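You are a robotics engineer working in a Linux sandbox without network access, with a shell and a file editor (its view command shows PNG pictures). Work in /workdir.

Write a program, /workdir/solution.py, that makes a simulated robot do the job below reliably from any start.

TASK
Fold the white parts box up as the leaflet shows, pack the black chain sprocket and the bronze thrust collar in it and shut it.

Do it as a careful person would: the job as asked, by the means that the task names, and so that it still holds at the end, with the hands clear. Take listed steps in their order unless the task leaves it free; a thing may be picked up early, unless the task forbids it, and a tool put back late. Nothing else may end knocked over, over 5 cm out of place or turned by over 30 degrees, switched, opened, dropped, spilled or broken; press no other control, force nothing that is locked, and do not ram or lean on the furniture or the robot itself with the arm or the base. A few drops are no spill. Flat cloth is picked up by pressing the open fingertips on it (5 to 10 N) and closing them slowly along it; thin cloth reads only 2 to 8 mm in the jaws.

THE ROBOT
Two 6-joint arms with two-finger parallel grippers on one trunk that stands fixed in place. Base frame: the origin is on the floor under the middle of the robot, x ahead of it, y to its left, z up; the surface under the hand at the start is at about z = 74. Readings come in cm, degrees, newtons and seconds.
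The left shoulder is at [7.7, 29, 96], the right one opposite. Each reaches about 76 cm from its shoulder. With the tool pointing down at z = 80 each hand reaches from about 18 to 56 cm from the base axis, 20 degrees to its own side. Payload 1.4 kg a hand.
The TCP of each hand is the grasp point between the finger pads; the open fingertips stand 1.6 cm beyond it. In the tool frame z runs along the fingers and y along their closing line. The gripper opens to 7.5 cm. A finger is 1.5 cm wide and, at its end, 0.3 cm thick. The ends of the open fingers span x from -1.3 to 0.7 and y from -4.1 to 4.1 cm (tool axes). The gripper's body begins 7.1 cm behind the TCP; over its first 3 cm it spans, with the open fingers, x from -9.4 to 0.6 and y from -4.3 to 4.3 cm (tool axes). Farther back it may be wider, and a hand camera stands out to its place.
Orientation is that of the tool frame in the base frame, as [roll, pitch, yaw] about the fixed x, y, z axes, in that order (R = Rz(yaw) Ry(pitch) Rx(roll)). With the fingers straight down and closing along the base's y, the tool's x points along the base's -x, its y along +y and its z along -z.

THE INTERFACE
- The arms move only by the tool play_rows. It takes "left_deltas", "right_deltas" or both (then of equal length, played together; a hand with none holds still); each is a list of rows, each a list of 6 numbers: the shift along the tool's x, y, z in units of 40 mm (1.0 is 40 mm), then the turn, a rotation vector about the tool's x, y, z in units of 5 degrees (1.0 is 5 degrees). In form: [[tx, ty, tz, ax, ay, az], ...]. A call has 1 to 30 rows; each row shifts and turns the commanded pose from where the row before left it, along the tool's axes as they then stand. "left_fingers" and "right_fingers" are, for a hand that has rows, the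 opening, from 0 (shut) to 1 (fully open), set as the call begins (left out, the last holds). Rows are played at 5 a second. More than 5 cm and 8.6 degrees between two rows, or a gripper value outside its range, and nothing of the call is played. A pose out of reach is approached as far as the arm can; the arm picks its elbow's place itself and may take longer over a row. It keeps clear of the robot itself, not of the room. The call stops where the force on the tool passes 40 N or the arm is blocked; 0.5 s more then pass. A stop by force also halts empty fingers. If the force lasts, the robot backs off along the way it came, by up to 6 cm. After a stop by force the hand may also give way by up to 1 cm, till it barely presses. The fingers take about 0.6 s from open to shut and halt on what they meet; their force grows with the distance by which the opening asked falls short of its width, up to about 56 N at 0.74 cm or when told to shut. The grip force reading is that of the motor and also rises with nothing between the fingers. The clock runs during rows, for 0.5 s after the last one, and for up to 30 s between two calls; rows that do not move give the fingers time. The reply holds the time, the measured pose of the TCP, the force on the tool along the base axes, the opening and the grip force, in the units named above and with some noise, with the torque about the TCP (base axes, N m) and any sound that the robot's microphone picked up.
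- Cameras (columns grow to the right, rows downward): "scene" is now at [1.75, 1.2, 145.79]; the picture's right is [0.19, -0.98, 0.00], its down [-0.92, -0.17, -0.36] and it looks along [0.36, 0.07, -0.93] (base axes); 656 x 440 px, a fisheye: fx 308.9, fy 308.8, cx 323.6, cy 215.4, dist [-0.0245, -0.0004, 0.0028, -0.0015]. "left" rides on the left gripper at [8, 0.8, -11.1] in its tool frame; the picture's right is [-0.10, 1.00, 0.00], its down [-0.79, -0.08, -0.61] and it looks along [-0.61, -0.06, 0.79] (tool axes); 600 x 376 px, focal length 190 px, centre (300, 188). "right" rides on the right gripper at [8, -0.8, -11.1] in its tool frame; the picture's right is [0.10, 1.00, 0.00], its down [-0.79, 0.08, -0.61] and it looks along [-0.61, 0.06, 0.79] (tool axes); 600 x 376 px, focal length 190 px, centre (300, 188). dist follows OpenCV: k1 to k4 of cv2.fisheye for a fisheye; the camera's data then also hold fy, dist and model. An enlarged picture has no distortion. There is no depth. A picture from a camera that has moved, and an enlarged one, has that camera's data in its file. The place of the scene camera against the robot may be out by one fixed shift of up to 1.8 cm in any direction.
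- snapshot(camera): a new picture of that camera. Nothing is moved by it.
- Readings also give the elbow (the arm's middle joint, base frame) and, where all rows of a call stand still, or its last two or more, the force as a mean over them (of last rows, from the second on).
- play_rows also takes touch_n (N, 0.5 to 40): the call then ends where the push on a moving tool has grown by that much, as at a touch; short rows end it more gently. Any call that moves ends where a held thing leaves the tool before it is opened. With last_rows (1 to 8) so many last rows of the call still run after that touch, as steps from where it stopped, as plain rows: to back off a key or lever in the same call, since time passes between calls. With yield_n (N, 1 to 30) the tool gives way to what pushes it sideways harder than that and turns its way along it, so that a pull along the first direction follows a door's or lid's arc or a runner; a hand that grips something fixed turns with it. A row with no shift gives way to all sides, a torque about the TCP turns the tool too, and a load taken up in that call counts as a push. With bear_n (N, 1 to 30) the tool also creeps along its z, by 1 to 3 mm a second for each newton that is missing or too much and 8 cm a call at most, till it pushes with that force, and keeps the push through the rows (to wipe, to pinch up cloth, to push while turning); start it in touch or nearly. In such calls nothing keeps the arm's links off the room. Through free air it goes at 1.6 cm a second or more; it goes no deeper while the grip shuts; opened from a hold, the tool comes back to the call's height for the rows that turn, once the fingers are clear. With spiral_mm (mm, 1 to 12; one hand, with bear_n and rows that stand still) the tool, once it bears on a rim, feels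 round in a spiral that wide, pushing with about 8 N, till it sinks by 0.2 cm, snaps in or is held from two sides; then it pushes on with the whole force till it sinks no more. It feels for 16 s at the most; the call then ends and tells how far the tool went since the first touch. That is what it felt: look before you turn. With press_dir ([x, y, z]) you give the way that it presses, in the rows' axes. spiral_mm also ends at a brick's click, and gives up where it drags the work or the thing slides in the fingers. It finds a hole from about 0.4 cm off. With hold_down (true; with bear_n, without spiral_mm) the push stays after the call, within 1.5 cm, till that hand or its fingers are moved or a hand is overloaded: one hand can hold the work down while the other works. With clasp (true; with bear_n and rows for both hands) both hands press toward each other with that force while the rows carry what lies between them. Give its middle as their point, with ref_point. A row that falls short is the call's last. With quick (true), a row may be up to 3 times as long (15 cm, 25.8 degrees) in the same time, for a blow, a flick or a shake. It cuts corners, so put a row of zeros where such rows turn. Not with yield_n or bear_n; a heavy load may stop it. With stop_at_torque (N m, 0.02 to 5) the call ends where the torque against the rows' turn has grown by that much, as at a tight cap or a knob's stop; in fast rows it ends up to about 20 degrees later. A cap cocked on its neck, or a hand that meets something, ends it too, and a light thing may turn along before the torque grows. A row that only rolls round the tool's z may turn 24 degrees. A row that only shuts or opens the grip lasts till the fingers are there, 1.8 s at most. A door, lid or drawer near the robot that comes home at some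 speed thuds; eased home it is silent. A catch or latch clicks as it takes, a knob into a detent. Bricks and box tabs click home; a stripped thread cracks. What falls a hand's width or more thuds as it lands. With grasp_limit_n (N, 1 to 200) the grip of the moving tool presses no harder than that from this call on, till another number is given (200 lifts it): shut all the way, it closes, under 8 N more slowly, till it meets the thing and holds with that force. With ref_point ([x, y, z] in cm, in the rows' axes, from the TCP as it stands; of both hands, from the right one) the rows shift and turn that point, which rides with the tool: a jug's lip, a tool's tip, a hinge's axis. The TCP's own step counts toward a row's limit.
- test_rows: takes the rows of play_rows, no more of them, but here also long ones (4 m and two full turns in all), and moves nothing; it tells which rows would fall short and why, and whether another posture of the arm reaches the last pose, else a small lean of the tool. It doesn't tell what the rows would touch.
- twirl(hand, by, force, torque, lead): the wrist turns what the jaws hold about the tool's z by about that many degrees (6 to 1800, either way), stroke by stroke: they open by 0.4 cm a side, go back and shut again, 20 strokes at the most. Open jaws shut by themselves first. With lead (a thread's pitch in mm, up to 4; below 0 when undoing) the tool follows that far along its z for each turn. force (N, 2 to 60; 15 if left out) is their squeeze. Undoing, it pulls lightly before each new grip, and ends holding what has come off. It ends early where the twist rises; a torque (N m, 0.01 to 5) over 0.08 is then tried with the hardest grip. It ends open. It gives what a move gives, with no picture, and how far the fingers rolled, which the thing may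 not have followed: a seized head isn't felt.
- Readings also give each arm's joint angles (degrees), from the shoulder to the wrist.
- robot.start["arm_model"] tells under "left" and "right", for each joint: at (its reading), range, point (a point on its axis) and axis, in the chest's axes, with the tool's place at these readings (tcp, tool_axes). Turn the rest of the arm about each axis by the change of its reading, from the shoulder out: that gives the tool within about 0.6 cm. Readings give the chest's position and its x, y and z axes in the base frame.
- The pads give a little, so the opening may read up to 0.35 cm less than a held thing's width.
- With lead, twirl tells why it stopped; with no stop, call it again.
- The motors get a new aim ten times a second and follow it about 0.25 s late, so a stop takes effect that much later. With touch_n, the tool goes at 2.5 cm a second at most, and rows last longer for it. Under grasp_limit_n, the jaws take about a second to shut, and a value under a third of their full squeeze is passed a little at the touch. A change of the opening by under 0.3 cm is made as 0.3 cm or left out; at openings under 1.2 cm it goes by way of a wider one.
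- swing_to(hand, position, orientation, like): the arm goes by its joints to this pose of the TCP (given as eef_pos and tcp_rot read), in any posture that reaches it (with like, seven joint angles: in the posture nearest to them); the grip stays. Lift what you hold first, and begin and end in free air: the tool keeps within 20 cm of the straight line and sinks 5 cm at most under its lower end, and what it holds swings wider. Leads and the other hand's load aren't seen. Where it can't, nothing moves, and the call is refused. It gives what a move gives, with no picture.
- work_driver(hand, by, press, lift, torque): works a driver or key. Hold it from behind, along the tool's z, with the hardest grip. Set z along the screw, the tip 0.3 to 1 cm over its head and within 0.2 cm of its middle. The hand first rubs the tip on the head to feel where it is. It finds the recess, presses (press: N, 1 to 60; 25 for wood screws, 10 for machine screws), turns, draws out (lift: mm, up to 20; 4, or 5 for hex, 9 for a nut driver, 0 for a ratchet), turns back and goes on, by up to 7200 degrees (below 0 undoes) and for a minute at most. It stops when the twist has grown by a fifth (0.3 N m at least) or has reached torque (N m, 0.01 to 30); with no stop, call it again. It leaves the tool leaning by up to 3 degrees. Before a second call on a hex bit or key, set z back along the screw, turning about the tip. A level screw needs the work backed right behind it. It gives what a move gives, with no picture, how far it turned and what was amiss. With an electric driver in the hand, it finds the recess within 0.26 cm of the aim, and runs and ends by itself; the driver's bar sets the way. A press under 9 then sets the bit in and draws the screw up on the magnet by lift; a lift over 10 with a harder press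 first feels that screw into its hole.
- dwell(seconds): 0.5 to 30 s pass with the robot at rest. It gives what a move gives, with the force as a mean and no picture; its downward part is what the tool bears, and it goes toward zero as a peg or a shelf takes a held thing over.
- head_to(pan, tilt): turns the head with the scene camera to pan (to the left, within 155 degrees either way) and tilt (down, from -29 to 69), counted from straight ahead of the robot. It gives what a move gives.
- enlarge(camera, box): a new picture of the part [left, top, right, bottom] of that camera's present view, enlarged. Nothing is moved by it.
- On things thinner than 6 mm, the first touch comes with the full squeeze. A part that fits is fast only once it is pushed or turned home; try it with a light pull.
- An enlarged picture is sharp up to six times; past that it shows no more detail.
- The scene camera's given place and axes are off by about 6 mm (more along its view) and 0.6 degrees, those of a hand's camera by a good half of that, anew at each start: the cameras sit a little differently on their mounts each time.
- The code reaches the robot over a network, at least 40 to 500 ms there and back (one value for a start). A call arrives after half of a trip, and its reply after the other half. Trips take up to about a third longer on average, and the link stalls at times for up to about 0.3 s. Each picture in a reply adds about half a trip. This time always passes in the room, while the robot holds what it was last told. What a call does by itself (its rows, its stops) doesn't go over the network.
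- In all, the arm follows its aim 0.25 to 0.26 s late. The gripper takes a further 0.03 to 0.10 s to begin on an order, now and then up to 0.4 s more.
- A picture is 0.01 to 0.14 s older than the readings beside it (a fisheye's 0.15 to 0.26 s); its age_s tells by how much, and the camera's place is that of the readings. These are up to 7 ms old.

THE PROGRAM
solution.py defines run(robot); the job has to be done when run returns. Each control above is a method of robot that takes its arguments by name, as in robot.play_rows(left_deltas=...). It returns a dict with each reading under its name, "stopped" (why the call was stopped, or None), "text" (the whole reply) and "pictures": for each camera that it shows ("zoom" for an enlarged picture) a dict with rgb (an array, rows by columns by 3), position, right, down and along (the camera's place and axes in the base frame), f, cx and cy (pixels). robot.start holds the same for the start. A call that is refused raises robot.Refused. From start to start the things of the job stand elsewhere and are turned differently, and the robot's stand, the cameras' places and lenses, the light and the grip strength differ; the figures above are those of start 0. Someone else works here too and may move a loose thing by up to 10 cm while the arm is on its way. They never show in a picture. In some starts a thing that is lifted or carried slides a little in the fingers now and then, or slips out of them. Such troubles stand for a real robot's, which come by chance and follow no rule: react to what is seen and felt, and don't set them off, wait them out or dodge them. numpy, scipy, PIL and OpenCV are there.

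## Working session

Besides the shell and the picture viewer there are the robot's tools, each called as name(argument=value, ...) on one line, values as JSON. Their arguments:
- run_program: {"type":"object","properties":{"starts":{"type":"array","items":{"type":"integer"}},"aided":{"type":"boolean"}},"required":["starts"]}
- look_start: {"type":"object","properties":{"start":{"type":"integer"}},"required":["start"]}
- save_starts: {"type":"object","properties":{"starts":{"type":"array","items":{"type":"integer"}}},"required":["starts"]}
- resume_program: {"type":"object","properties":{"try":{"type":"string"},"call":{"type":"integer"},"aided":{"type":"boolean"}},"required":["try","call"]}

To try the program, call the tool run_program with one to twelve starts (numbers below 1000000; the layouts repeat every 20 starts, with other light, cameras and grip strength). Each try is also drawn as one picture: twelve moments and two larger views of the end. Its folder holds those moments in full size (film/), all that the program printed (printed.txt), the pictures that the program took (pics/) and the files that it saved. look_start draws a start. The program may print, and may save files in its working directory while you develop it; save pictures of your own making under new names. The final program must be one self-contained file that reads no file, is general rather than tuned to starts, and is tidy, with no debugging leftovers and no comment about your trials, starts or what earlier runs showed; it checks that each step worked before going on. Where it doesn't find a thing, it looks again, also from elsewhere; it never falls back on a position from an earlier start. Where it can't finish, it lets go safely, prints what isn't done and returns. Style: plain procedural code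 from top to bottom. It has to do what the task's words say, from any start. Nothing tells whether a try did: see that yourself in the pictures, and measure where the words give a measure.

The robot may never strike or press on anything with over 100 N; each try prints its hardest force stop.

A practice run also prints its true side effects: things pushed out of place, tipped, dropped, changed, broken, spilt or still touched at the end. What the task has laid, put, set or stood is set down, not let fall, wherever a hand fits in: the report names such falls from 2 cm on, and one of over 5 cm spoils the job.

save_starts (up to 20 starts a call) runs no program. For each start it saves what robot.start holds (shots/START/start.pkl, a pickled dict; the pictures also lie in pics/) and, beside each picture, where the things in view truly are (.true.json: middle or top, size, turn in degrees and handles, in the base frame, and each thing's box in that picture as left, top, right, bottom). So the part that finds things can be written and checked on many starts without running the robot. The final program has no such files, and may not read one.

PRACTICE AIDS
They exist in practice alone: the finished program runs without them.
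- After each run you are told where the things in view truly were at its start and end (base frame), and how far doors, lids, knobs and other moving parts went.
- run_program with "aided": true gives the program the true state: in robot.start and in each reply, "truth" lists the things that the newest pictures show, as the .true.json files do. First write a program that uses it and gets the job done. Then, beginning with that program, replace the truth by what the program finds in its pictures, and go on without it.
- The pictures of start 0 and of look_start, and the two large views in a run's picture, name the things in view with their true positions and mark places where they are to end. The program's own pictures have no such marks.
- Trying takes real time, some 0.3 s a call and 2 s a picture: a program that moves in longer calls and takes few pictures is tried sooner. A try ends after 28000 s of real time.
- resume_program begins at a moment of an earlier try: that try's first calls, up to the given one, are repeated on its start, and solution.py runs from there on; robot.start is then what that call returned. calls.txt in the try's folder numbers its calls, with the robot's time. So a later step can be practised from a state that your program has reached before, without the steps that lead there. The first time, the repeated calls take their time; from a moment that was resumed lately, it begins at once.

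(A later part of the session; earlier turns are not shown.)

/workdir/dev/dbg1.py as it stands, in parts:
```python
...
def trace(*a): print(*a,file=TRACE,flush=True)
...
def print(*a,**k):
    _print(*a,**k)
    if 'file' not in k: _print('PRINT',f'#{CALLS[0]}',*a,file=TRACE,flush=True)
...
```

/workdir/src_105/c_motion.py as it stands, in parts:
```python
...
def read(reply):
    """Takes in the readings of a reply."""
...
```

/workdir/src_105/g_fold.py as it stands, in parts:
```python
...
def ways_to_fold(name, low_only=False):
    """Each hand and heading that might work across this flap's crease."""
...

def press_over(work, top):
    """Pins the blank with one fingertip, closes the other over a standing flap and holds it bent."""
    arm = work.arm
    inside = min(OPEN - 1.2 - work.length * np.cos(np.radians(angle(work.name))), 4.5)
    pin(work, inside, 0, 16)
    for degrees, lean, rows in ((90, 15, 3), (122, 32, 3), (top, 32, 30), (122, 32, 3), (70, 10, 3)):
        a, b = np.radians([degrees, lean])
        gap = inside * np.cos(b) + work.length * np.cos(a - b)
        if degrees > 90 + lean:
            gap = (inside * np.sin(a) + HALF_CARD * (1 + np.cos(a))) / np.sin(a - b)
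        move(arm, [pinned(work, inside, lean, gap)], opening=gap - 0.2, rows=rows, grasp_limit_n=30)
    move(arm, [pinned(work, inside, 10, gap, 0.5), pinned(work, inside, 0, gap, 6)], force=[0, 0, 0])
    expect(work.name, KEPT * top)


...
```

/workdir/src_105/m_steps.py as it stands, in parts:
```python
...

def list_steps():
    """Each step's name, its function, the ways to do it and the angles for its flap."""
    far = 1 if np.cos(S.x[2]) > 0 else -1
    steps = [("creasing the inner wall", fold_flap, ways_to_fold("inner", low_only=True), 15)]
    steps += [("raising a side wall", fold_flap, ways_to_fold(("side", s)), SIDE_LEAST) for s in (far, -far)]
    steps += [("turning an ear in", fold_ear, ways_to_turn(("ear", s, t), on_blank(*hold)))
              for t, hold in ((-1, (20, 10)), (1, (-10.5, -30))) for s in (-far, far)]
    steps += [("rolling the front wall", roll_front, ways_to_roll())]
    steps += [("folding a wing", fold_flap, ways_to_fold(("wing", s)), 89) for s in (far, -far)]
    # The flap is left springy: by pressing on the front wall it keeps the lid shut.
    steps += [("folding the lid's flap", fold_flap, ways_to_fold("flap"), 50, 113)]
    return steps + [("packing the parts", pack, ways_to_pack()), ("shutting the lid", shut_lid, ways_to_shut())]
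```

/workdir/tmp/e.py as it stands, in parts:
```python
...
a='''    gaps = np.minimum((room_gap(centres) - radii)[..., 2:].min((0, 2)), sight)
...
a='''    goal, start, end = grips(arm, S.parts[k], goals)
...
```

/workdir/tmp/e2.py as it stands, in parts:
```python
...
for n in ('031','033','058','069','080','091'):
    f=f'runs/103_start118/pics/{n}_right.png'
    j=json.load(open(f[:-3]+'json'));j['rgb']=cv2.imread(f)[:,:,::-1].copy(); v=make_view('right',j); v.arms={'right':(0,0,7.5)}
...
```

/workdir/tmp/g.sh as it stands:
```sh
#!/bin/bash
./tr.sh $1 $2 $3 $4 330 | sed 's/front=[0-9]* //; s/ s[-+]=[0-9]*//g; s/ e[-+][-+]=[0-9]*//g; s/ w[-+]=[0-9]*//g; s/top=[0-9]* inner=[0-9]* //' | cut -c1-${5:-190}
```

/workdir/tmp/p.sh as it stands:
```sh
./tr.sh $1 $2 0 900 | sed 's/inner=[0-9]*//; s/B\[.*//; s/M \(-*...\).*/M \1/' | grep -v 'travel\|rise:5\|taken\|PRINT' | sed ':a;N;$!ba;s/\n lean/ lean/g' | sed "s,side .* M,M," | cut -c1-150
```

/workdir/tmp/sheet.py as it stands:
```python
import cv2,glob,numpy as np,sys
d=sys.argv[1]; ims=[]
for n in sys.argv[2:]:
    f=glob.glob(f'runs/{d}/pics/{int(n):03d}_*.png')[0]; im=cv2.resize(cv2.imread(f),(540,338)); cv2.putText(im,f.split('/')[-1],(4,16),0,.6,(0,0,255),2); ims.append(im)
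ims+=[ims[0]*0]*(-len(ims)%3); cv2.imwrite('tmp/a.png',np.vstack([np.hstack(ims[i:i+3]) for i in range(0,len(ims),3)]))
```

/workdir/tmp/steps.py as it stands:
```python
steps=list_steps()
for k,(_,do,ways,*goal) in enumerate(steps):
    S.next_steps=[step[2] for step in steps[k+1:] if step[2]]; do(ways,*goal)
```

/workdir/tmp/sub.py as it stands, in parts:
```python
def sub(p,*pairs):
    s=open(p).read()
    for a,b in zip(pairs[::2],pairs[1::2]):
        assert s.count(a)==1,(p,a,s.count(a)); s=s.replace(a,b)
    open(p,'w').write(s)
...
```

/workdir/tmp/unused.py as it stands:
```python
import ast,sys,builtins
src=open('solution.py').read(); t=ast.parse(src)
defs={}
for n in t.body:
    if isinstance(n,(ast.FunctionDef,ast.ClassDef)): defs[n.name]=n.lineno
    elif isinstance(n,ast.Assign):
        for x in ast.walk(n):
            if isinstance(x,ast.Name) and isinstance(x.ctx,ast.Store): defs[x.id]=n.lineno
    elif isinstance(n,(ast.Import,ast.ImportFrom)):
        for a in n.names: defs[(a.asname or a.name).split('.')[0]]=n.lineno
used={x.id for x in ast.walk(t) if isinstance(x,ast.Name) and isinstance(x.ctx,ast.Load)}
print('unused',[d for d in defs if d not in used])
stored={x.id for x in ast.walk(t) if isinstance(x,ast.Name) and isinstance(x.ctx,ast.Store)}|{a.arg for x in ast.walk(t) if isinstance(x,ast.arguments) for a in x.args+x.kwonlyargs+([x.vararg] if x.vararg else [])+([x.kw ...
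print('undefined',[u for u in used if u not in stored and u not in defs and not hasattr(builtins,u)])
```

resume_program(try="105_start126", call=552, aided=true)

```text
start 126: the program ran to its end; ended at 1134 s after 39 calls; force stops 1, the hardest at 40 N; side effects: none; picture: runs/108_start126/film.png
truly, at the start (base frame, cm): white parts box middle [39.1, 4.6, 74.1], turned 0.0 degrees; black chain sprocket middle [34.1, -24.8, 74.8], turned -45.0 degrees; white parts box inside top [39.1, 4.8, 74.3], turned 0.0 degrees; bronze thrust collar middle [52.1, -18.4, 74.8], turned 160.0 degrees; white parts box lid flap middle [39.2, 34.4, 74.1], turned to 0.0 degrees (shut 90.0, open 0.0); white parts box left lid wing middle [29.9, 25.3, 74.1], turned to 0.0 degrees (shut 90.0, open 0.0); white parts box lid middle [39.2, 24.9, 74.1], turned to 0.0 degrees (shut 90.0, open 0.0); white parts box right lid wing middle [48.5, 25.2, 74.1], turned to 0.0 degrees (shut 90.0, open 0.0); white parts box back wall middle [39.1, 15.0, 74.1], turned to -0.0 degrees (shut 90.0, open 0.0); white parts box left back ear middle [28.7, 14.9, 74.1], turned to 0.0 degrees (shut 90.0, open 0.0); white parts box right back ear middle [49.5, 14.8, 74.1], turned to 0.0 degrees (shut 90.0, open 0.0); box leaflet middle [64.4, 18.3, 87.3], turned -83.0 degrees
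truly, at the end (base frame, cm): white parts box middle [38.1, 0.6, 74.1], turned -8.0 degrees; black chain sprocket middle [35.3, 0.8, 75.1], turned 27.0 degrees; white parts box inside top [38.1, 0.8, 74.3], turned -8.0 degrees; bronze thrust collar middle [40.6, -2.3, 75.1], turned -131.0 degrees; white parts box lid flap middle [40.5, 17.1, 92.8], turned to 59.2 degrees (shut 90.0, open 0.0); white parts box left lid wing middle [32.7, 14.5, 85.7], turned to 87.1 degrees (shut 90.0, open 0.0); white parts box lid middle [40.2, 15.2, 84.5], turned to 18.9 degrees (shut 90.0, open 0.0); white parts box right lid wing middle [47.0, 12.4, 85.7], turned to 93.4 degrees (shut 90.0, open 0.0); white parts box left back ear middle [34.6, 8.6, 76.8], turned to 88.5 degrees (shut 90.0, open 0.0); white parts box back wall middle [39.5, 10.1, 76.1], turned to 44.9 degrees (shut 90.0, open 0.0); white parts box wall top middle [37.1, -6.7, 79.7], turned to 82.1 degrees (shut 90.0, open 0.0); white parts box front wall middle [37.0, -7.0, 76.9], turned to 89.5 degrees (shut 90.0, open 0.0); white parts box inner wall middle [37.1, -6.3, 77.0], turned to 97.0 degrees (shut 90.0, open 0.0); white parts box right back ear middle [43.8, 7.3, 76.9], turned to 86.9 degrees (shut 90.0, open 0.0); white parts box left side middle [30.6, 1.7, 76.9], turned to 91.2 degrees (shut 90.0, open 0.0); box leaflet middle [64.4, 18.3, 87.3], turned -83.0 degrees
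truly, parts that move: white parts box lid flap turns from 90 (shut) to 0 (open) degrees: 0 at the start, 0 to 107.9 on the way, 59.2 at the end; white parts box left lid wing turns from 90 (shut) to 0 (open) degrees: 0 at the start, 0 to 88.4 on the way, 87.1 at the end; white parts box lid turns from 90 (shut) to 0 (open) degrees: 0 at the start, -0.3 to 38.8 on the way, 18.9 at the end; white parts box right lid wing turns from 90 (shut) to 0 (open) degrees: 0 at the start, 0 to 93.5 on the way, 93.4 at the end; white parts box back wall turns from 90 (shut) to 0 (open) degrees: -0 at the start, -0 to 90.7 on the way, 44.9 at the end; white parts box left back ear turns from 90 (shut) to 0 (open) degrees: 0 at the start, 0 to 96.8 on the way, 88.5 at the end; white parts box right back ear turns from 90 (shut) to 0 (open) degrees: 0 at the start, 0 to 96.4 on the way, 86.9 at the end; white parts box left side turns from 90 (shut) to 0 (open) degrees: 91.3 at the start, 91.2 to 91.3 on the way, 91.2 at the end
1055 #554 begin front=90 top=82 inner=97 flap=59 s-=91 w-=88 e-+=88 s+=90 w+=93 e++=85 B[38.0, 2.9, 74.1],-3,0
FAILED the lid isn't seen over the box
1134 #591 end front=90 top=82 inner=97 back=45 lid=19 flap=59 s-=91 w-=87 e-+=88 w+=93 e++=87 B[38.1, 0.6, 74.1],-8,0
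real 198
```

```bash
cd /workdir && grep -E "swing_lid|lift_lid:1[0-9]" runs/108_start126/trace.txt | sed 's/  */ /g; s/front=[0-9]* //; s/top=[0-9]* //; s/inner=[0-9]* //' | cut -c1-190 | tail -11; cat > tmp/wingstat.py <<'E'
import glob,re
for f in sorted(glob.glob('runs/09[0-9]_start*/trace.txt')+glob.glob('runs/106*/trace.txt')):
    seq={'w-':[], 'w+':[]}; L=open(f).read().split('\n'); last=None
    for l in L:
        m=re.search(r'== \d+ #\d+ (press_over|prise) (w[-+]) (\w) ?([\d.]*)',l)
        if m: last=(m[2],m[1][:3]+m[4][:3])
        if last and l.startswith('  look'):
            t=re.search(re.escape(last[0])+r'=(\d+)',l); e=re.search("'"+re.escape(last[0])+r"': (-?[\d.]+)",l)
            if t and last[1]!='pri122': seq[last[0]].append(f"{last[1][3:]}>{t[1]}"+(f"({e[1]})" if e else ''))
            last=None
    if seq['w-'] or seq['w+']: print(f[5:-10].replace('_start',':'),'w-',*seq['w-'],'| w+',*seq['w+'])
E
python3 tmp/wingstat.py | tail -30; sed -n '/^def pinned/,/^def /p;/^def pin(/,/^def /p' src/g_fold.py
```

```text
#568 lift_lid:14 l [-1.2 26.1 10.8] d [-0.2 0.1 -0. ] F [-1. 0. 2.] op 4.04 g 0 back=18 flap=59 s-=91 w-=88 e-+=88 s+=90 w+=93 e++=86 B[38.1, 3.3, 74.1],-3,0
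#569 lift_lid:15 l [-1.2 25. 18. ] d [-0.4 -0.3 0. ] F [-4. 1. -2.] op 4.04 g 0 back=18 flap=59 s-=91 w-=88 e-+=88 s+=90 w+=93 e++=86 B[38.1, 3.3, 74.1],-3,0
#571 swing_lid:5 l [-1.2 22.6 1.5] d [-0.8 0.4 0.2] F [-2. 3. 2.] op 0.00 g 39 back=21 flap=67 s-=91 w-=88 e-+=88 s+=90 w+=93 e++=86 B[38.2, 3.3, 74.1],-4,0
#572 swing_lid:8 l [-1.2 16.1 8.2] d [0.2 0.6 1.3] F [-2. 10. 4.] op 0.00 g 38 back=41 lid=14 flap=60 s-=91 w-=88 e-+=88 s+=90 w+=93 e++=87 B[38.3, 3.2, 74.1],-5,0
#573 swing_lid:8 l [-1.2 12.3 9.6] d [-0.1 0.4 -0. ] F [ 2. 2. -2.] op 3.71 g 0 back=69 lid=9 flap=59 s-=91 w-=88 e-+=89 s+=90 w+=93 e++=88 B[38.3, 3.1, 74.1],-5,0
#574 swing_lid:8 l [-1.2 9.6 8.6] d [0. 0.3 0.1] F [-1. 2. -1.] op 7.49 g 0 back=90 lid=8 flap=59 s-=91 w-=88 e-+=90 s+=90 w+=93 e++=90 B[38.3, 3.1, 74.1],-5,0
#575 swing_lid:8 l [-1.2 5.8 7.4] d [0.6 1.6 0.2] F [-6. 12. 8.] op 7.47 g 0 back=91 lid=39 flap=59 s-=91 w-=88 e-+=92 s+=90 w+=93 e++=91 B[38.6, 2.9, 74.1],-7,0
#576 swing_lid:8 l [-1.2 5. 6.5] d [1.6 1.9 1. ] F [-2. 13. 11.] op 7.47 g 0 back=91 lid=39 flap=59 s-=91 w-=88 e-+=95 s+=90 w+=93 e++=95 B[39.3, 2.4, 74.1],-12,0
#577 swing_lid:11 r [-1.2 -7.1 6.9] d [-0.7 -0.4 -0.5] F [ 3. 1. -2.] op 0.00 g 36 back=91 lid=38 flap=59 s-=91 w-=88 e-+=97 s+=90 w+=93 e++=96 B[39.0, 1.1, 74.1],-13,0
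#578 swing_lid:12 r [ -1.2 -12.5 10.5] d [-0.4 0. -0.2] F [-0. 1. -3.] op 0.00 g 37 back=91 lid=38 flap=59 s-=91 w-=88 e-+=94 s+=90 w+=93 e++=94 B[38.9, 0.8, 74.1],-13,0
== 1111 #578 swing_lid lid l back=91 lid=38 flap=59 s-=91 w-=88 e-+=94 s+=90 w+=93 e++=94 B[38.9, 0.8, 74.1],-13,0
095:51 w- 159>90 | w+ 159>93
095:52 w- 159>87 170>93 | w+ 159>88 169>97
095:53 w- 159>89 | w+ 159>93
095:54 w- 159>92 | w+ 159>74 172>97
095:55 w- 159>89 | w+ 159>86 172>96
095:56 w- 159>90 | w+ 159>91
095:65 w- 159>93 | w+ 159>86 172>93
095:71 w- 159>87 169>93 | w+ 159>91
098:100 w- 159>91 | w+ 159>92
098:101 w- 159>90 | w+ 159>94
098:103 w- 159>90 | w+ 159>91
098:106 w- 159>90 | w+ 159>92
098:107 w- 159>89 | w+ 159>92
098:108 w- 159>88 | w+ 159>93
098:109 w- 159>90 | w+ 159>91
098:39 w- 159>90 | w+ 159>87 171>88 172>88 172>96
098:57 w- 159>89 | w+ 159>90
098:59 w- 159>92 | w+ 159>93
098:62 w- 159>87 168>94 | w+ 159>94
098:64 w- 159>92 | w+ 159>93
106:126 w- 159>90 | w+ 159>93
def pinned(work, inside, lean, opening, up=0):
    """The pose with the inner fingertip on the card, that far inside the crease."""
    point = work.origin - inside * work.out + [0, 0, 2 * HALF_CARD + up]
    return point + slope(work, lean) * opening / 2, leaning(work, lean)


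def farness(work):
def pin(work, inside, lean, force):
    """Sets the open fingers across the flap and presses the inner one on the card."""
    inside -= 0.1 + 0.25 * farness(work)
    move(work.arm, [pinned(work, inside, lean, OPEN, up) for up in (6, 1)], opening=OPEN)
    move(work.arm, [pinned(work, inside, lean, OPEN, -0.3)], speed=2, force=[0, 0, -4], rows=4)
    move(work.arm, [pinned(work, inside, lean, OPEN)], force=[0, 0, -force], rows=6)


def unpin(work, inside, lean):
```

```bash
cd /workdir && export OMP_NUM_THREADS=1 && cat > tmp/wingstat2.py <<'E'
import glob,re
for f in sorted(glob.glob('runs/09[0-9]_start*/trace.txt')+glob.glob('runs/106*/trace.txt')):
    L=open(f).read().split('\n')
    for i,l in enumerate(L):
        m=re.search(r'== \d+ #\d+ press_over (w[-+]) (\w) ?([\d.]*)',l)
        if m and float(m[3])>165:
            rows=[x for x in L[i-14:i] if ' press_over:' in x or ' pin:' in x][-7:]
            def g(x): 
                q=re.search(r'd \[(.*?)\] F \[(.*?)\] op ([\d.]+) g (\d+)',x); w=re.search(re.escape(m[1])+r'=(\d+)',x); return f"d[{' '.join(q[1].split())}] op{q[3]} g{q[4]} {w and w[1]}"
            lk=[x for x in L[:i] if x.startswith('  look')][-1]
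            print(f[5:-10].replace('_start',':'),m[1],m[3][:3],re.search(r'dpose (\[.*?\])',lk)[1],'|',g(rows[0]),'|',g(rows[3]))
E
python3 tmp/wingstat2.py | cut -c1-150; sed -n '/^def ways_to_fold/,/^def /p' src/g_fold.py | head -32
```

```text
095:52 w+ 169 [-0.7 -0. ] | d[-0.2 0.3 0.1] op7.48 g0 88 | d[0.2 0.4 0.] op1.20 g8 164
095:52 w- 170 [-0.8 -0.1] | d[-0.4 0.1 0.3] op7.44 g0 87 | d[-1. 0.1 0.1] op1.24 g24 157
095:54 w+ 172 [-0.3 -0.3] | d[-0.3 0.1 0.1] op7.49 g0 74 | d[0. 0.3 -0.] op1.04 g22 167
095:55 w+ 172 [-0.5 -0.1] | d[-0.1 0.2 0.1] op7.46 g0 86 | d[0.4 0.1 0.1] op1.22 g26 161
095:65 w+ 172 [ 2.1 -1.9] | d[0.1 0. 0.1] op7.48 g0 86 | d[0.6 -0.2 -0.1] op1.19 g29 158
095:71 w- 169 [-0.9  0.5] | d[-0.5 0.2 0.3] op7.47 g0 87 | d[-0.9 0.3 0.] op1.22 g24 157
098:39 w+ 171 [ 1.7 -0.1] | d[0.2 0.3 0.1] op7.48 g0 87 | d[0.9 0.5 0.4] op1.12 g19 149
098:39 w+ 172 [ 1.7 -0.1] | d[0.2 0.3 0.1] op7.45 g0 88 | d[0.8 0.5 0.3] op0.92 g8 141
098:39 w+ 172 [ 1.8 -0.1] | d[-0.3 0. 0.1] op7.45 g0 88 | d[0.4 0.3 0.2] op1.16 g25 163
098:62 w- 168 [ 0.3 -0.4] | d[-0.5 -0.1 0.1] op7.49 g0 87 | d[-0.8 0.1 -0.] op1.30 g23 158
def ways_to_fold(name, low_only=False):
    """Each hand and heading that might work across this flap's crease."""
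    _, at, out, outline = PANELS[name]
    ways, out = [], np.array([*out, 0.0])
    for arm in S.arms.values():
        for heading in (90, 270) if out[0] else (0, 180):
            along = [0, 22 * (name[0] == "wing"), 0] + 3.2 * (name == "flap") * pointing(heading)[:, 0]
            work = SimpleNamespace(arm=arm, name=name, heading=heading, out=out, origin=along + [*at, 0],
                                   length=((np.array(outline) - at) @ out[:2]).max())
            poses = [pinned(work, 1, -7, OPEN), pinned(work, 2, -3, OPEN, 10), pinned(work, 1, MOST_LEAN, 6.5)]
            if not low_only:
                poses += [pinned(work, 4.4, 32, 1.5), pinned(work, 1, MOST_LEAN, 1)]
            work.poses, work.ready = [(arm, poses, 6)], poses[1]
            ways.append(work)
    return ways


def pin(work, inside, lean, force):
```

```bash
cd /workdir && python3 - <<'E'
import sys; sys.path.insert(0,'tmp')
from sub import *
sub('src/g_fold.py','''            press_over(work, top)
''','''            press_over(work, top)
            least -= 0.5 * (top == most)  # bent all the way, a crease has little more to give
''')
sub('src/n_main.py' if 'list_steps' in open('src/n_main.py').read() else [f for f in __import__('glob').glob('src/*.py') if 'def list_steps' in open(f).read()][0],
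'''    steps += [("folding a wing", fold_flap, ways_to_fold(("wing", s)), 89) for s in (far, -far)]
''','''    # The wings have to lean in a little, or they land on the side walls.
    steps += [("folding a wing", fold_flap, ways_to_fold(("wing", s)), 91) for s in (far, -far)]
''')
E
grep -n "head_to" runs/105_start125/calls.txt | cut -d: -f2 | tr '\n' ';'; ls runs/105_start125/pics | grep png | sort -n | tail -48 | sed 's/_left.png/l/;s/_right.png/r/;s/_scene.png/s/' | tr '\n' ' '; sed -n '/^def pick_up/,/^def /p;/^def prise/,/^def /p' src/g_fold.py
```

```text
3 3.4 s head_to;5 6.5 s head_to;59 95.5 s head_to;61 97.0 s head_to;627 1171.3 s head_to;629 1173.4 s head_to;494l 496l 507l 521l 534l 546l 548l 556l 564l 572l 581l 589l 597l 605l 614l 622l 630l 638l 647l 656l 664l 672l 686s 688s 690l 701l 714l 728l 731r 732r 734r 737r 759r 760r 762r 766r 786r 787r 790l 795l 804l 813r 821r 823r 825r 834r 838r 840r def pick_up(work, tilt):
    """Spans a flat flap with the fingertips, one in its crease and one at its edge, and tips it up."""
    arm, span, far = work.arm, work.length - 0.6, farness(work)
    lean = np.interp(angle(work.name), [0, 15], [tilt - 4.6 + 0.7 * far, -1])  # load tips the tool towards the robot
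    with suppress(Failed):
        pin(work, OPEN - 0.55 - work.length, lean, 23 + 3 * far)
        move(arm, [pinned(work, 0.55 + 0.15 * far, lean, span + 0.52)], rows=5, opening=span)
        for goal, turn_speed in ((4, 7), (MOST_LEAN, 20)):
            if arm.opening > span + 0.07:
                poses, lean = [pinned(work, 0.5, x, span + 0.42 - x / 60) for x in arc(lean, goal)[1:]], goal
                move(arm, poses, turn_speed=turn_speed, force=[0, 0, goal / 10 - 21 - 3 * far])
        if lean == MOST_LEAN:
            move(arm, poses[-1:], force=[0, 0, -13], rows=HOLD_ROWS)
    unpin(work, 0.8, lean)


def prise(work, most):
def prise(work, most):
    """Pins the blank with one fingertip and levers a low flap up with the other, at most to this angle."""
    arm, lean = work.arm, -1
    inside = 0.6 * (OPEN - work.length * np.cos(np.radians(angle(work.name))))
    narrowest = np.cos(np.radians([MOST_LEAN, most - MOST_LEAN])) @ [inside, work.length]
    with suppress(Failed):
        pin(work, inside, lean, 22)
        move(arm, [pinned(work, inside, lean, OPEN - 1)], rows=7, opening=narrowest, grasp_limit_n=10)
        press = 22 - np.clip(arm.felt[2] - 22, -3, 5)
        for goal, turn_speed in ((4, 7), (17, 30), (30, 30), (MOST_LEAN, 20)):
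            inside = (work.origin - where(arm) + slope(work, lean) * arm.opening / 2) @ work.out
            poses, lean = [pinned(work, inside, x, arm.opening - x / 60) for x in arc(lean, goal)[1:]], goal
            move(arm, poses, turn_speed=turn_speed, force=[0, 0, goal / 5.5 - press])
        move(arm, poses[-1:], force=[0, 0, -13], rows=HOLD_ROWS)
    unpin(work, inside, lean)


def press_over(work, top):
```

```bash
cd /workdir && python3 tmp/sheet.py 105_start125 548 556 597 672 690 701 && python3 -c "
import cv2; im=cv2.imread('/workdir/tmp/a.png'); cv2.imwrite('/workdir/tmp/a.png',cv2.resize(im,None,fx=.8,fy=.8,interpolation=cv2.INTER_AREA))"; sed -n '495,512p' runs/105_start125/calls.txt | tr '\n' ';'
```

```text
495 967.6 s play_rows;496 969.4 s play_rows;497 971.0 s play_rows;498 972.3 s play_rows;499 974.0 s play_rows;500 975.6 s play_rows;501 975.7 s snapshot;502 978.6 s play_rows;503 980.3 s play_rows;504 982.1 s play_rows;505 983.7 s play_rows;506 984.9 s play_rows;507 986.5 s play_rows;508 988.1 s play_rows;509 988.2 s snapshot;510 991.2 s play_rows;511 992.8 s play_rows;512 994.6 s play_rows;
```

View /workdir/tmp/a.png

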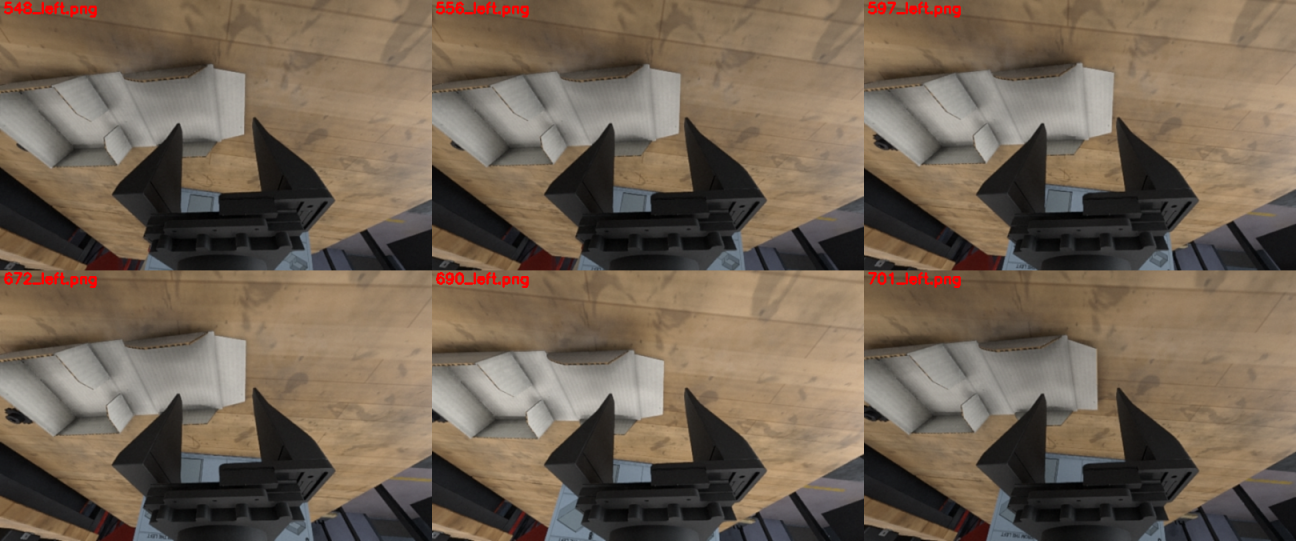

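```bash
cd /workdir && export OMP_NUM_THREADS=1 && cat src/[a-z]_*.py > solution.py && python3 tmp/unused.py && awk 'length>120' solution.py | wc -l && for n in 6 8; do python3 dry.py $n | tail -1; done; cp solution.py tmp/final_109.py; rm -rf src_109; cp -r src src_109
```

```text
unused ['run']
undefined []
0
902s 406 shut_lid lid l cpu 0.1
894s 405 shut_lid lid l cpu 0.9
```

run_program(starts=[148,146,130,131,132,133,135,137,139,141,144,145], aided=false)

```text
start 148: the program ran to its end; ended at 1255 s after 626 calls; force stops 1, the hardest at 48 N; side effects: none; picture: runs/109_start148/film.png
truly, at the start (base frame, cm): white parts box middle [30.0, 4.0, 74.1], turned 19.0 degrees; black chain sprocket middle [55.1, -3.4, 74.8], turned -4.0 degrees; white parts box inside top [29.9, 4.1, 74.3], turned 19.0 degrees; bronze thrust collar middle [24.6, -20.1, 74.8], turned 82.0 degrees; white parts box inner wall middle [35.4, -11.7, 74.1], turned to -0.0 degrees (shut 90.0, open 0.0); white parts box wall top middle [34.4, -8.8, 74.1], turned to -0.0 degrees (shut 90.0, open 0.0); white parts box front wall middle [33.4, -5.9, 74.1], turned to -0.0 degrees (shut 90.0, open 0.0); white parts box left front ear middle [23.5, -9.1, 74.1], turned to -0.0 degrees (shut 90.0, open 0.0); white parts box back wall middle [26.6, 13.8, 74.1], turned to -0.0 degrees (shut 90.0, open 0.0); white parts box right front ear middle [43.1, -2.4, 74.1], turned to -0.0 degrees (shut 90.0, open 0.0); white parts box left side middle [20.1, 0.6, 74.1], turned to -0.0 degrees (shut 90.0, open 0.0); white parts box left back ear middle [16.8, 10.3, 74.1], turned to 0.0 degrees (shut 90.0, open 0.0); white parts box right side middle [39.8, 7.3, 74.1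], turned to -0.0 degrees (shut 90.0, open 0.0); white parts box right back ear middle [36.5, 17.0, 74.1], turned to 0.0 degrees (shut 90.0, open 0.0); white parts box lid middle [23.4, 23.2, 74.1], turned to -0.0 degrees (shut 90.0, open 0.0); white parts box left lid wing middle [14.5, 20.5, 74.1], turned to 0.0 degrees (shut 90.0, open 0.0)
truly, at the end (base frame, cm): white parts box middle [36.8, -4.0, 74.1], turned -10.0 degrees; black chain sprocket middle [34.3, -3.8, 75.1], turned 45.0 degrees; white parts box inside top [36.9, -3.8, 74.3], turned -10.0 degrees; bronze thrust collar middle [39.2, -7.2, 75.1], turned 133.0 degrees; white parts box wall top middle [35.5, -11.2, 79.7], turned to 86.7 degrees (shut 90.0, open 0.0); white parts box front wall middle [35.5, -11.6, 76.9], turned to 89.5 degrees (shut 90.0, open 0.0); white parts box inner wall middle [35.6, -10.9, 77.0], turned to 92.6 degrees (shut 90.0, open 0.0); white parts box lid flap middle [35.7, -10.4, 76.7], turned to 85.0 degrees (shut 90.0, open 0.0); box leaflet middle [60.8, 28.9, 87.3], turned -82.0 degrees; white parts box lid middle [37.0, -3.3, 79.3], turned to 94.8 degrees (shut 90.0, open 0.0); white parts box left back ear middle [33.5, 4.1, 76.9], turned to 89.5 degrees (shut 90.0, open 0.0); white parts box left side middle [29.3, -2.6, 76.9], turned to 90.7 degrees (shut 90.0, open 0.0); white parts box left lid wing middle [29.8, -2.2, 77.2], turned to 89.8 degrees (shut 90.0, open 0.0); white parts box back wall middle [38.2, 3.6, 76.9], turned to 87.9 degrees (shut 90.0, open 0.0); white parts box right side middle [44.3, -5.3, 76.9], turned to 91.1 degrees (shut 90.0, open 0.0); white parts box right lid wing middle [43.9, -4.8, 77.2], turned to 94.1 degrees (shut 90.0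, open 0.0)
truly, parts that move: white parts box inner wall turns from 90 (shut) to 0 (open) degrees: -0 at the start, -0 to 133.5 on the way, 92.6 at the end; white parts box wall top turns from 90 (shut) to 0 (open) degrees: -0 at the start, -0.2 to 88.2 on the way, 86.7 at the end; white parts box front wall turns from 90 (shut) to 0 (open) degrees: -0 at the start, -0.2 to 90.5 on the way, 89.5 at the end; white parts box left front ear turns from 90 (shut) to 0 (open) degrees: -0 at the start, -0.1 to 146.4 on the way, 89.6 at the end; white parts box back wall turns from 90 (shut) to 0 (open) degrees: -0 at the start, -2.7 to 90.5 on the way, 87.9 at the end; white parts box right front ear turns from 90 (shut) to 0 (open) degrees: -0 at the start, -0 to 147.5 on the way, 89.6 at the end; white parts box left side turns from 90 (shut) to 0 (open) degrees: -0 at the start, -0 to 134.2 on the way, 90.7 at the end; white parts box left back ear turns from 90 (shut) to 0 (open) degrees: 0 at the start, -0.1 to 150.1 on the way, 89.5 at the end
the left hand stopped short: stopped in row 2 (left hand): the force on the tool passed its limit at 48 N (the readings are from after the stop); the commanded pose is now the measured one; trying again
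The box is folded, packed and shut.

start 146: the program ran to its end; ended at 1358 s after 610 calls; force stops 1, the hardest at 40 N; side effects: none; picture: runs/109_start146/film.png
truly, at the start (base frame, cm): white parts box middle [39.1, 4.6, 74.1], turned 0.0 degrees; black chain sprocket middle [34.1, -24.8, 74.8], turned -45.0 degrees; white parts box inside top [39.1, 4.8, 74.3], turned 0.0 degrees; bronze thrust collar middle [52.1, -18.4, 74.8], turned 160.0 degrees; white parts box left side middle [28.7, 4.6, 74.1], turned to -0.0 degrees (shut 90.0, open 0.0); white parts box left back ear middle [28.7, 14.9, 74.1], turned to 0.0 degrees (shut 90.0, open 0.0); white parts box left front ear middle [28.7, -5.6, 74.1], turned to -0.0 degrees (shut 90.0, open 0.0); white parts box back wall middle [39.1, 15.0, 74.1], turned to -0.0 degrees (shut 90.0, open 0.0); white parts box front wall middle [39.1, -5.8, 74.1], turned to -0.0 degrees (shut 90.0, open 0.0); white parts box left lid wing middle [29.9, 25.3, 74.1], turned to 0.0 degrees (shut 90.0, open 0.0); white parts box wall top middle [39.1, -8.9, 74.1], turned to -0.0 degrees (shut 90.0, open 0.0); white parts box lid middle [39.2, 24.9, 74.1], turned to 0.0 degrees (shut 90.0, open 0.0); white parts box inner wall middle [39.1, -12.0, 74.1], turned to -0.0 degrees (shut 90.0, open 0.0); white parts box right side middle [49.5, 4.6, 74.1], turned to -0.0 degrees (shut 90.0, open 0.0); white parts box right back ear middle [49.5, 14.8, 74.1], turned to 0.0 degrees (shut 90.0, open 0.0); white parts box right front ear middle [49.5, -5.7, 74.1], turned to -0.0 degrees (shut 90.0, open 0.0)
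truly, at the end (base frame, cm): white parts box middle [38.9, 3.4, 74.1], turned -6.0 degrees; black chain sprocket middle [36.2, 3.3, 75.1], turned 28.0 degrees; white parts box inside top [38.9, 3.6, 74.3], turned -6.0 degrees; bronze thrust collar middle [41.9, 0.1, 75.1], turned -128.0 degrees; white parts box left back ear middle [34.9, 11.2, 76.9], turned to 89.5 degrees (shut 90.0, open 0.0); white parts box back wall middle [39.7, 11.2, 76.9], turned to 88.0 degrees (shut 90.0, open 0.0); white parts box right back ear middle [44.3, 10.3, 76.9], turned to 89.5 degrees (shut 90.0, open 0.0); white parts box left lid wing middle [31.9, 4.6, 77.2], turned to 91.5 degrees (shut 90.0, open 0.0); white parts box left side middle [31.3, 4.2, 76.9], turned to 89.7 degrees (shut 90.0, open 0.0); white parts box lid middle [39.0, 4.1, 79.3], turned to 94.6 degrees (shut 90.0, open 0.0); white parts box wall top middle [38.2, -3.9, 79.6], turned to 91.0 degrees (shut 90.0, open 0.0); white parts box front wall middle [38.2, -4.2, 76.9], turned to 89.5 degrees (shut 90.0, open 0.0); white parts box inner wall middle [38.2, -3.5, 76.9], turned to 88.3 degrees (shut 90.0, open 0.0); white parts box lid flap middle [38.3, -3.0, 76.7], turned to 85.2 degrees (shut 90.0, open 0.0); box leaflet middle [64.4, 18.3, 87.3], turned -83.0 degrees; white parts box right lid wing middle [46.0, 3.2, 77.2], turned to 94.0 degrees (shut 90.0, open 0.0)
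truly, parts that move: white parts box left side turns from 90 (shut) to 0 (open) degrees: -0 at the start, -0 to 132.9 on the way, 89.7 at the end; white parts box left back ear turns from 90 (shut) to 0 (open) degrees: 0 at the start, 0 to 150 on the way, 89.5 at the end; white parts box left front ear turns from 90 (shut) to 0 (open) degrees: -0 at the start, -0 to 145.7 on the way, 89.6 at the end; white parts box back wall turns from 90 (shut) to 0 (open) degrees: -0 at the start, -2.4 to 90.5 on the way, 88 at the end; white parts box front wall turns from 90 (shut) to 0 (open) degrees: -0 at the start, -0.1 to 90.5 on the way, 89.5 at the end; white parts box left lid wing turns from 90 (shut) to 0 (open) degrees: 0 at the start, 0 to 157.2 on the way, 91.5 at the end; white parts box wall top turns from 90 (shut) to 0 (open) degrees: -0 at the start, -0.3 to 92.2 on the way, 91 at the end; white parts box lid turns from 90 (shut) to 0 (open) degrees: 0 at the start, -0.3 to 94.6 on the way, 94.6 at the end
The box is folded, packed and shut.

start 130: the program ran to its end; ended at 1172 s after 599 calls; force stops 2, the hardest at 40 N; side effects: none; picture: runs/109_start130/film.png
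truly, at the start (base frame, cm): white parts box middle [40.4, 20.8, 74.1], turned 7.0 degrees; black chain sprocket middle [46.7, -24.2, 74.8], turned 79.0 degrees; white parts box inside top [40.4, 21.0, 74.3], turned 7.0 degrees; bronze thrust collar middle [60.4, -11.4, 74.8], turned -62.0 degrees; white parts box left side middle [30.1, 19.5, 74.1], turned to -0.0 degrees (shut 90.0, open 0.0); white parts box left back ear middle [28.8, 29.7, 74.1], turned to 0.0 degrees (shut 90.0, open 0.0); white parts box back wall middle [39.1, 31.1, 74.1], turned to -0.0 degrees (shut 90.0, open 0.0); white parts box left front ear middle [31.4, 9.3, 74.1], turned to -0.0 degrees (shut 90.0, open 0.0); white parts box front wall middle [41.7, 10.4, 74.1], turned to -0.0 degrees (shut 90.0, open 0.0); white parts box left lid wing middle [28.6, 40.1, 74.1], turned to 0.0 degrees (shut 90.0, open 0.0); white parts box right side middle [50.8, 22.1, 74.1], turned to -0.0 degrees (shut 90.0, open 0.0); white parts box wall top middle [42.1, 7.4, 74.1], turned to -0.0 degrees (shut 90.0, open 0.0); white parts box lid middle [37.9, 41.0, 74.1], turned to 0.0 degrees (shut 90.0, open 0.0); white parts box right back ear middle [49.5, 32.3, 74.1], turned to 0.0 degrees (shut 90.0, open 0.0); white parts box inner wall middle [42.5, 4.4, 74.1], turned to -0.0 degrees (shut 90.0, open 0.0); white parts box right front ear middle [52.0, 11.9, 74.1], turned to -0.0 degrees (shut 90.0, open 0.0)
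truly, at the end (base frame, cm): white parts box middle [40.0, 1.3, 74.1], turned -6.0 degrees; black chain sprocket middle [37.2, 1.4, 75.1], turned 112.0 degrees; white parts box inside top [40.0, 1.5, 74.3], turned -6.0 degrees; bronze thrust collar middle [42.9, -1.7, 75.1], turned 6.0 degrees; white parts box left back ear middle [36.1, 9.1, 76.9], turned to 89.5 degrees (shut 90.0, open 0.0); white parts box wall top middle [39.2, -6.0, 79.7], turned to 90.3 degrees (shut 90.0, open 0.0); white parts box back wall middle [40.8, 9.0, 76.9], turned to 88.5 degrees (shut 90.0, open 0.0); white parts box front wall middle [39.1, -6.3, 76.9], turned to 89.5 degrees (shut 90.0, open 0.0); white parts box inner wall middle [39.2, -5.6, 76.9], turned to 89.0 degrees (shut 90.0, open 0.0); white parts box lid flap middle [39.2, -5.2, 76.8], turned to 86.2 degrees (shut 90.0, open 0.0); white parts box right back ear middle [45.5, 8.1, 76.9], turned to 89.5 degrees (shut 90.0, open 0.0); white parts box left lid wing middle [32.9, 2.5, 77.3], turned to 91.9 degrees (shut 90.0, open 0.0); white parts box left side middle [32.3, 2.1, 76.9], turned to 89.6 degrees (shut 90.0, open 0.0); white parts box lid middle [40.0, 1.9, 79.4], turned to 93.7 degrees (shut 90.0, open 0.0)
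truly, parts that move: white parts box left side turns from 90 (shut) to 0 (open) degrees: -0 at the start, -0 to 129.4 on the way, 89.6 at the end; white parts box left back ear turns from 90 (shut) to 0 (open) degrees: 0 at the start, 0 to 150.6 on the way, 89.5 at the end; white parts box back wall turns from 90 (shut) to 0 (open) degrees: -0 at the start, -4.4 to 90.5 on the way, 88.5 at the end; white parts box left front ear turns from 90 (shut) to 0 (open) degrees: -0 at the start, -0 to 146.3 on the way, 89.6 at the end; white parts box front wall turns from 90 (shut) to 0 (open) degrees: -0 at the start, -0.2 to 90.6 on the way, 89.5 at the end; white parts box left lid wing turns from 90 (shut) to 0 (open) degrees: 0 at the start, 0 to 157.2 on the way, 91.9 at the end; white parts box right side turns from 90 (shut) to 0 (open) degrees: -0 at the start, -0 to 133.8 on the way, 89.6 at the end; white parts box wall top turns from 90 (shut) to 0 (open) degrees: -0 at the start, -0.3 to 92 on the way, 90.3 at the end
the holding hand has slipped off the front wall; trying again
The box is folded, packed and shut.

start 131: the program ran to its end; ended at 1198 s after 601 calls; force stops 0; side effects: none; picture: runs/109_start131/film.png
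truly, at the start (base frame, cm): white parts box middle [28.4, 18.3, 74.1], turned -17.0 degrees; black chain sprocket middle [36.8, -6.4, 74.8], turned 119.0 degrees; white parts box inside top [28.4, 18.4, 74.3], turned -17.0 degrees; bronze thrust collar middle [27.3, -12.2, 74.8], turned -147.0 degrees; white parts box inner wall middle [23.4, 2.5, 74.1], turned to -0.0 degrees (shut 90.0, open 0.0); white parts box right side middle [38.3, 15.2, 74.1], turned to -0.0 degrees (shut 90.0, open 0.0); white parts box front wall middle [25.3, 8.3, 74.1], turned to -0.0 degrees (shut 90.0, open 0.0); white parts box right front ear middle [35.2, 5.4, 74.1], turned to -0.0 degrees (shut 90.0, open 0.0); white parts box wall top middle [24.3, 5.4, 74.1], turned to -0.0 degrees (shut 90.0, open 0.0); white parts box back wall middle [31.5, 28.2, 74.1], turned to -0.0 degrees (shut 90.0, open 0.0); white parts box left side middle [18.4, 21.4, 74.1], turned to -0.0 degrees (shut 90.0, open 0.0); white parts box right back ear middle [41.4, 25.0, 74.1], turned to 0.0 degrees (shut 90.0, open 0.0); white parts box left front ear middle [15.4, 11.6, 74.1], turned to -0.0 degrees (shut 90.0, open 0.0); white parts box left back ear middle [21.5, 31.2, 74.1], turned to 0.0 degrees (shut 90.0, open 0.0); white parts box lid middle [34.5, 37.7, 74.1], turned to 0.0 degrees (shut 90.0, open 0.0); white parts box right lid wing middle [43.4, 35.2, 74.1], turned to 0.0 degrees (shut 90.0, open 0.0)
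truly, at the end (base frame, cm): white parts box middle [35.2, -1.5, 74.1], turned -12.0 degrees; black chain sprocket middle [32.3, -1.5, 75.1], turned 162.0 degrees; white parts box inside top [35.2, -1.3, 74.3], turned -12.0 degrees; bronze thrust collar middle [37.8, -4.3, 75.1], turned -105.0 degrees; white parts box wall top middle [33.6, -8.7, 79.7], turned to 85.9 degrees (shut 90.0, open 0.0); white parts box front wall middle [33.5, -9.0, 76.9], turned to 89.5 degrees (shut 90.0, open 0.0); white parts box left back ear middle [32.1, 6.7, 76.9], turned to 89.5 degrees (shut 90.0, open 0.0); white parts box inner wall middle [33.7, -8.3, 77.0], turned to 93.3 degrees (shut 90.0, open 0.0); white parts box lid flap middle [33.8, -7.8, 76.7], turned to 85.0 degrees (shut 90.0, open 0.0); white parts box back wall middle [36.8, 6.1, 76.9], turned to 87.9 degrees (shut 90.0, open 0.0); white parts box right back ear middle [41.3, 4.7, 76.8], turned to 89.5 degrees (shut 90.0, open 0.0); white parts box left lid wing middle [28.3, 0.5, 77.2], turned to 90.6 degrees (shut 90.0, open 0.0); white parts box left side middle [27.7, 0.2, 76.9], turned to 89.7 degrees (shut 90.0, open 0.0); white parts box lid middle [35.3, -0.8, 79.3], turned to 94.8 degrees (shut 90.0, open 0.0); white parts box right side middle [42.6, -3.1, 76.9], turned to 91.2 degrees (shut 90.0, open 0.0); box leaflet middle [68.3, 30.9, 87.3], turned -92.0 degrees
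truly, parts that move: white parts box inner wall turns from 90 (shut) to 0 (open) degrees: -0 at the start, -0 to 137.9 on the way, 93.3 at the end; white parts box right side turns from 90 (shut) to 0 (open) degrees: -0 at the start, -0 to 134.3 on the way, 91.2 at the end; white parts box front wall turns from 90 (shut) to 0 (open) degrees: -0 at the start, -0.1 to 90.5 on the way, 89.5 at the end; white parts box right front ear turns from 90 (shut) to 0 (open) degrees: -0 at the start, -0.3 to 147.2 on the way, 89.6 at the end; white parts box wall top turns from 90 (shut) to 0 (open) degrees: -0 at the start, -0.3 to 87.9 on the way, 85.9 at the end; white parts box back wall turns from 90 (shut) to 0 (open) degrees: -0 at the start, -3 to 90.5 on the way, 87.9 at the end; white parts box left side turns from 90 (shut) to 0 (open) degrees: -0 at the start, -0 to 127.6 on the way, 89.7 at the end; white parts box right back ear turns from 90 (shut) to 0 (open) degrees: 0 at the start, -0.3 to 150.2 on the way, 89.5 at the end
The box is folded, packed and shut.

start 132: the program ran to its end; ended at 1320 s after 679 calls; force stops 1, the hardest at 40 N; side effects: none; picture: runs/109_start132/film.png
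truly, at the start (base frame, cm): white parts box middle [40.9, 16.2, 74.1], turned -27.0 degrees; black chain sprocket middle [37.1, -7.8, 74.8], turned 108.0 degrees; white parts box inside top [40.9, 16.3, 74.3], turned -27.0 degrees; bronze thrust collar middle [54.0, -16.6, 74.8], turned -32.0 degrees; white parts box left front ear middle [26.9, 11.8, 74.1], turned to -0.0 degrees (shut 90.0, open 0.0); white parts box left side middle [31.6, 20.9, 74.1], turned to -0.0 degrees (shut 90.0, open 0.0); white parts box front wall middle [36.1, 6.9, 74.1], turned to -0.0 degrees (shut 90.0, open 0.0); white parts box wall top middle [34.7, 4.2, 74.1], turned to -0.0 degrees (shut 90.0, open 0.0); white parts box inner wall middle [33.3, 1.4, 74.1], turned to -0.0 degrees (shut 90.0, open 0.0); white parts box left back ear middle [36.3, 30.1, 74.1], turned to 0.0 degrees (shut 90.0, open 0.0); white parts box back wall middle [45.6, 25.5, 74.1], turned to -0.0 degrees (shut 90.0, open 0.0); white parts box right front ear middle [45.4, 2.3, 74.1], turned to -0.0 degrees (shut 90.0, open 0.0); white parts box right side middle [50.1, 11.4, 74.1], turned to -0.0 degrees (shut 90.0, open 0.0); white parts box right back ear middle [54.8, 20.6, 74.1], turned to 0.0 degrees (shut 90.0, open 0.0); white parts box left lid wing middle [42.0, 38.8, 74.1], turned to 0.0 degrees (shut 90.0, open 0.0); white parts box lid middle [50.1, 34.3, 74.1], turned to 0.0 degrees (shut 90.0, open 0.0)
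truly, at the end (base frame, cm): white parts box middle [36.6, 0.9, 74.1], turned -5.0 degrees; black chain sprocket middle [33.5, 0.8, 75.1], turned 160.0 degrees; white parts box inside top [36.7, 1.1, 74.3], turned -5.0 degrees; bronze thrust collar middle [39.2, -2.3, 75.1], turned -10.0 degrees; white parts box left back ear middle [32.5, 8.6, 76.9], turned to 89.5 degrees (shut 90.0, open 0.0); white parts box wall top middle [36.1, -6.4, 79.7], turned to 85.0 degrees (shut 90.0, open 0.0); white parts box back wall middle [37.3, 8.6, 76.9], turned to 88.3 degrees (shut 90.0, open 0.0); white parts box front wall middle [36.0, -6.7, 76.9], turned to 89.5 degrees (shut 90.0, open 0.0); white parts box inner wall middle [36.1, -6.0, 77.0], turned to 94.2 degrees (shut 90.0, open 0.0); white parts box lid flap middle [36.1, -5.6, 77.1], turned to 87.1 degrees (shut 90.0, open 0.0); white parts box right back ear middle [42.0, 7.9, 76.9], turned to 89.5 degrees (shut 90.0, open 0.0); white parts box left lid wing middle [29.6, 1.9, 77.4], turned to 93.0 degrees (shut 90.0, open 0.0); white parts box lid middle [36.7, 1.6, 79.5], turned to 92.8 degrees (shut 90.0, open 0.0); white parts box left side middle [29.0, 1.5, 76.9], turned to 89.4 degrees (shut 90.0, open 0.0); white parts box right lid wing middle [43.7, 0.7, 77.4], turned to 93.6 degrees (shut 90.0, open 0.0)
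truly, parts that move: white parts box left front ear turns from 90 (shut) to 0 (open) degrees: -0 at the start, -0 to 146.6 on the way, 89.6 at the end; white parts box left side turns from 90 (shut) to 0 (open) degrees: -0 at the start, -0 to 128.3 on the way, 89.4 at the end; white parts box front wall turns from 90 (shut) to 0 (open) degrees: -0 at the start, -0.2 to 90.5 on the way, 89.5 at the end; white parts box wall top turns from 90 (shut) to 0 (open) degrees: -0 at the start, -8.2 to 86.5 on the way, 85 at the end; white parts box inner wall turns from 90 (shut) to 0 (open) degrees: -0 at the start, -0 to 122.9 on the way, 94.2 at the end; white parts box left back ear turns from 90 (shut) to 0 (open) degrees: 0 at the start, 0 to 150.6 on the way, 89.5 at the end; white parts box back wall turns from 90 (shut) to 0 (open) degrees: -0 at the start, -1.4 to 90.5 on the way, 88.3 at the end; white parts box right front ear turns from 90 (shut) to 0 (open) degrees: -0 at the start, -0 to 145.5 on the way, 89.6 at the end
the tabs haven't clicked; trying again
the tabs haven't clicked; trying again
The box is folded, packed and shut.

start 133: the program ran to its end; ended at 1143 s after 598 calls; force stops 0; side effects: none; picture: runs/109_start133/film.png
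truly, at the start (base frame, cm): white parts box middle [39.6, 19.6, 74.1], turned -4.0 degrees; black chain sprocket middle [48.2, -5.5, 74.8], turned -56.0 degrees; white parts box inside top [39.7, 19.8, 74.3], turned -4.0 degrees; bronze thrust collar middle [44.9, -15.3, 74.8], turned 146.0 degrees; white parts box left side middle [29.3, 20.3, 74.1], turned to -0.0 degrees (shut 90.0, open 0.0); white parts box front wall middle [38.9, 9.2, 74.1], turned to -0.0 degrees (shut 90.0, open 0.0); white parts box left front ear middle [28.6, 10.1, 74.1], turned to -0.0 degrees (shut 90.0, open 0.0); white parts box back wall middle [40.4, 30.0, 74.1], turned to -0.0 degrees (shut 90.0, open 0.0); white parts box left back ear middle [30.0, 30.6, 74.1], turned to 0.0 degrees (shut 90.0, open 0.0); white parts box wall top middle [38.7, 6.1, 74.1], turned to -0.0 degrees (shut 90.0, open 0.0); white parts box right side middle [50.0, 18.9, 74.1], turned to -0.0 degrees (shut 90.0, open 0.0); white parts box inner wall middle [38.5, 3.1, 74.1], turned to -0.0 degrees (shut 90.0, open 0.0); white parts box right front ear middle [49.3, 8.6, 74.1], turned to -0.0 degrees (shut 90.0, open 0.0); white parts box right back ear middle [50.7, 29.1, 74.1], turned to 0.0 degrees (shut 90.0, open 0.0); white parts box lid middle [41.1, 39.9, 74.1], turned to 0.0 degrees (shut 90.0, open 0.0); white parts box left lid wing middle [31.8, 40.8, 74.1], turned to 0.0 degrees (shut 90.0, open 0.0)
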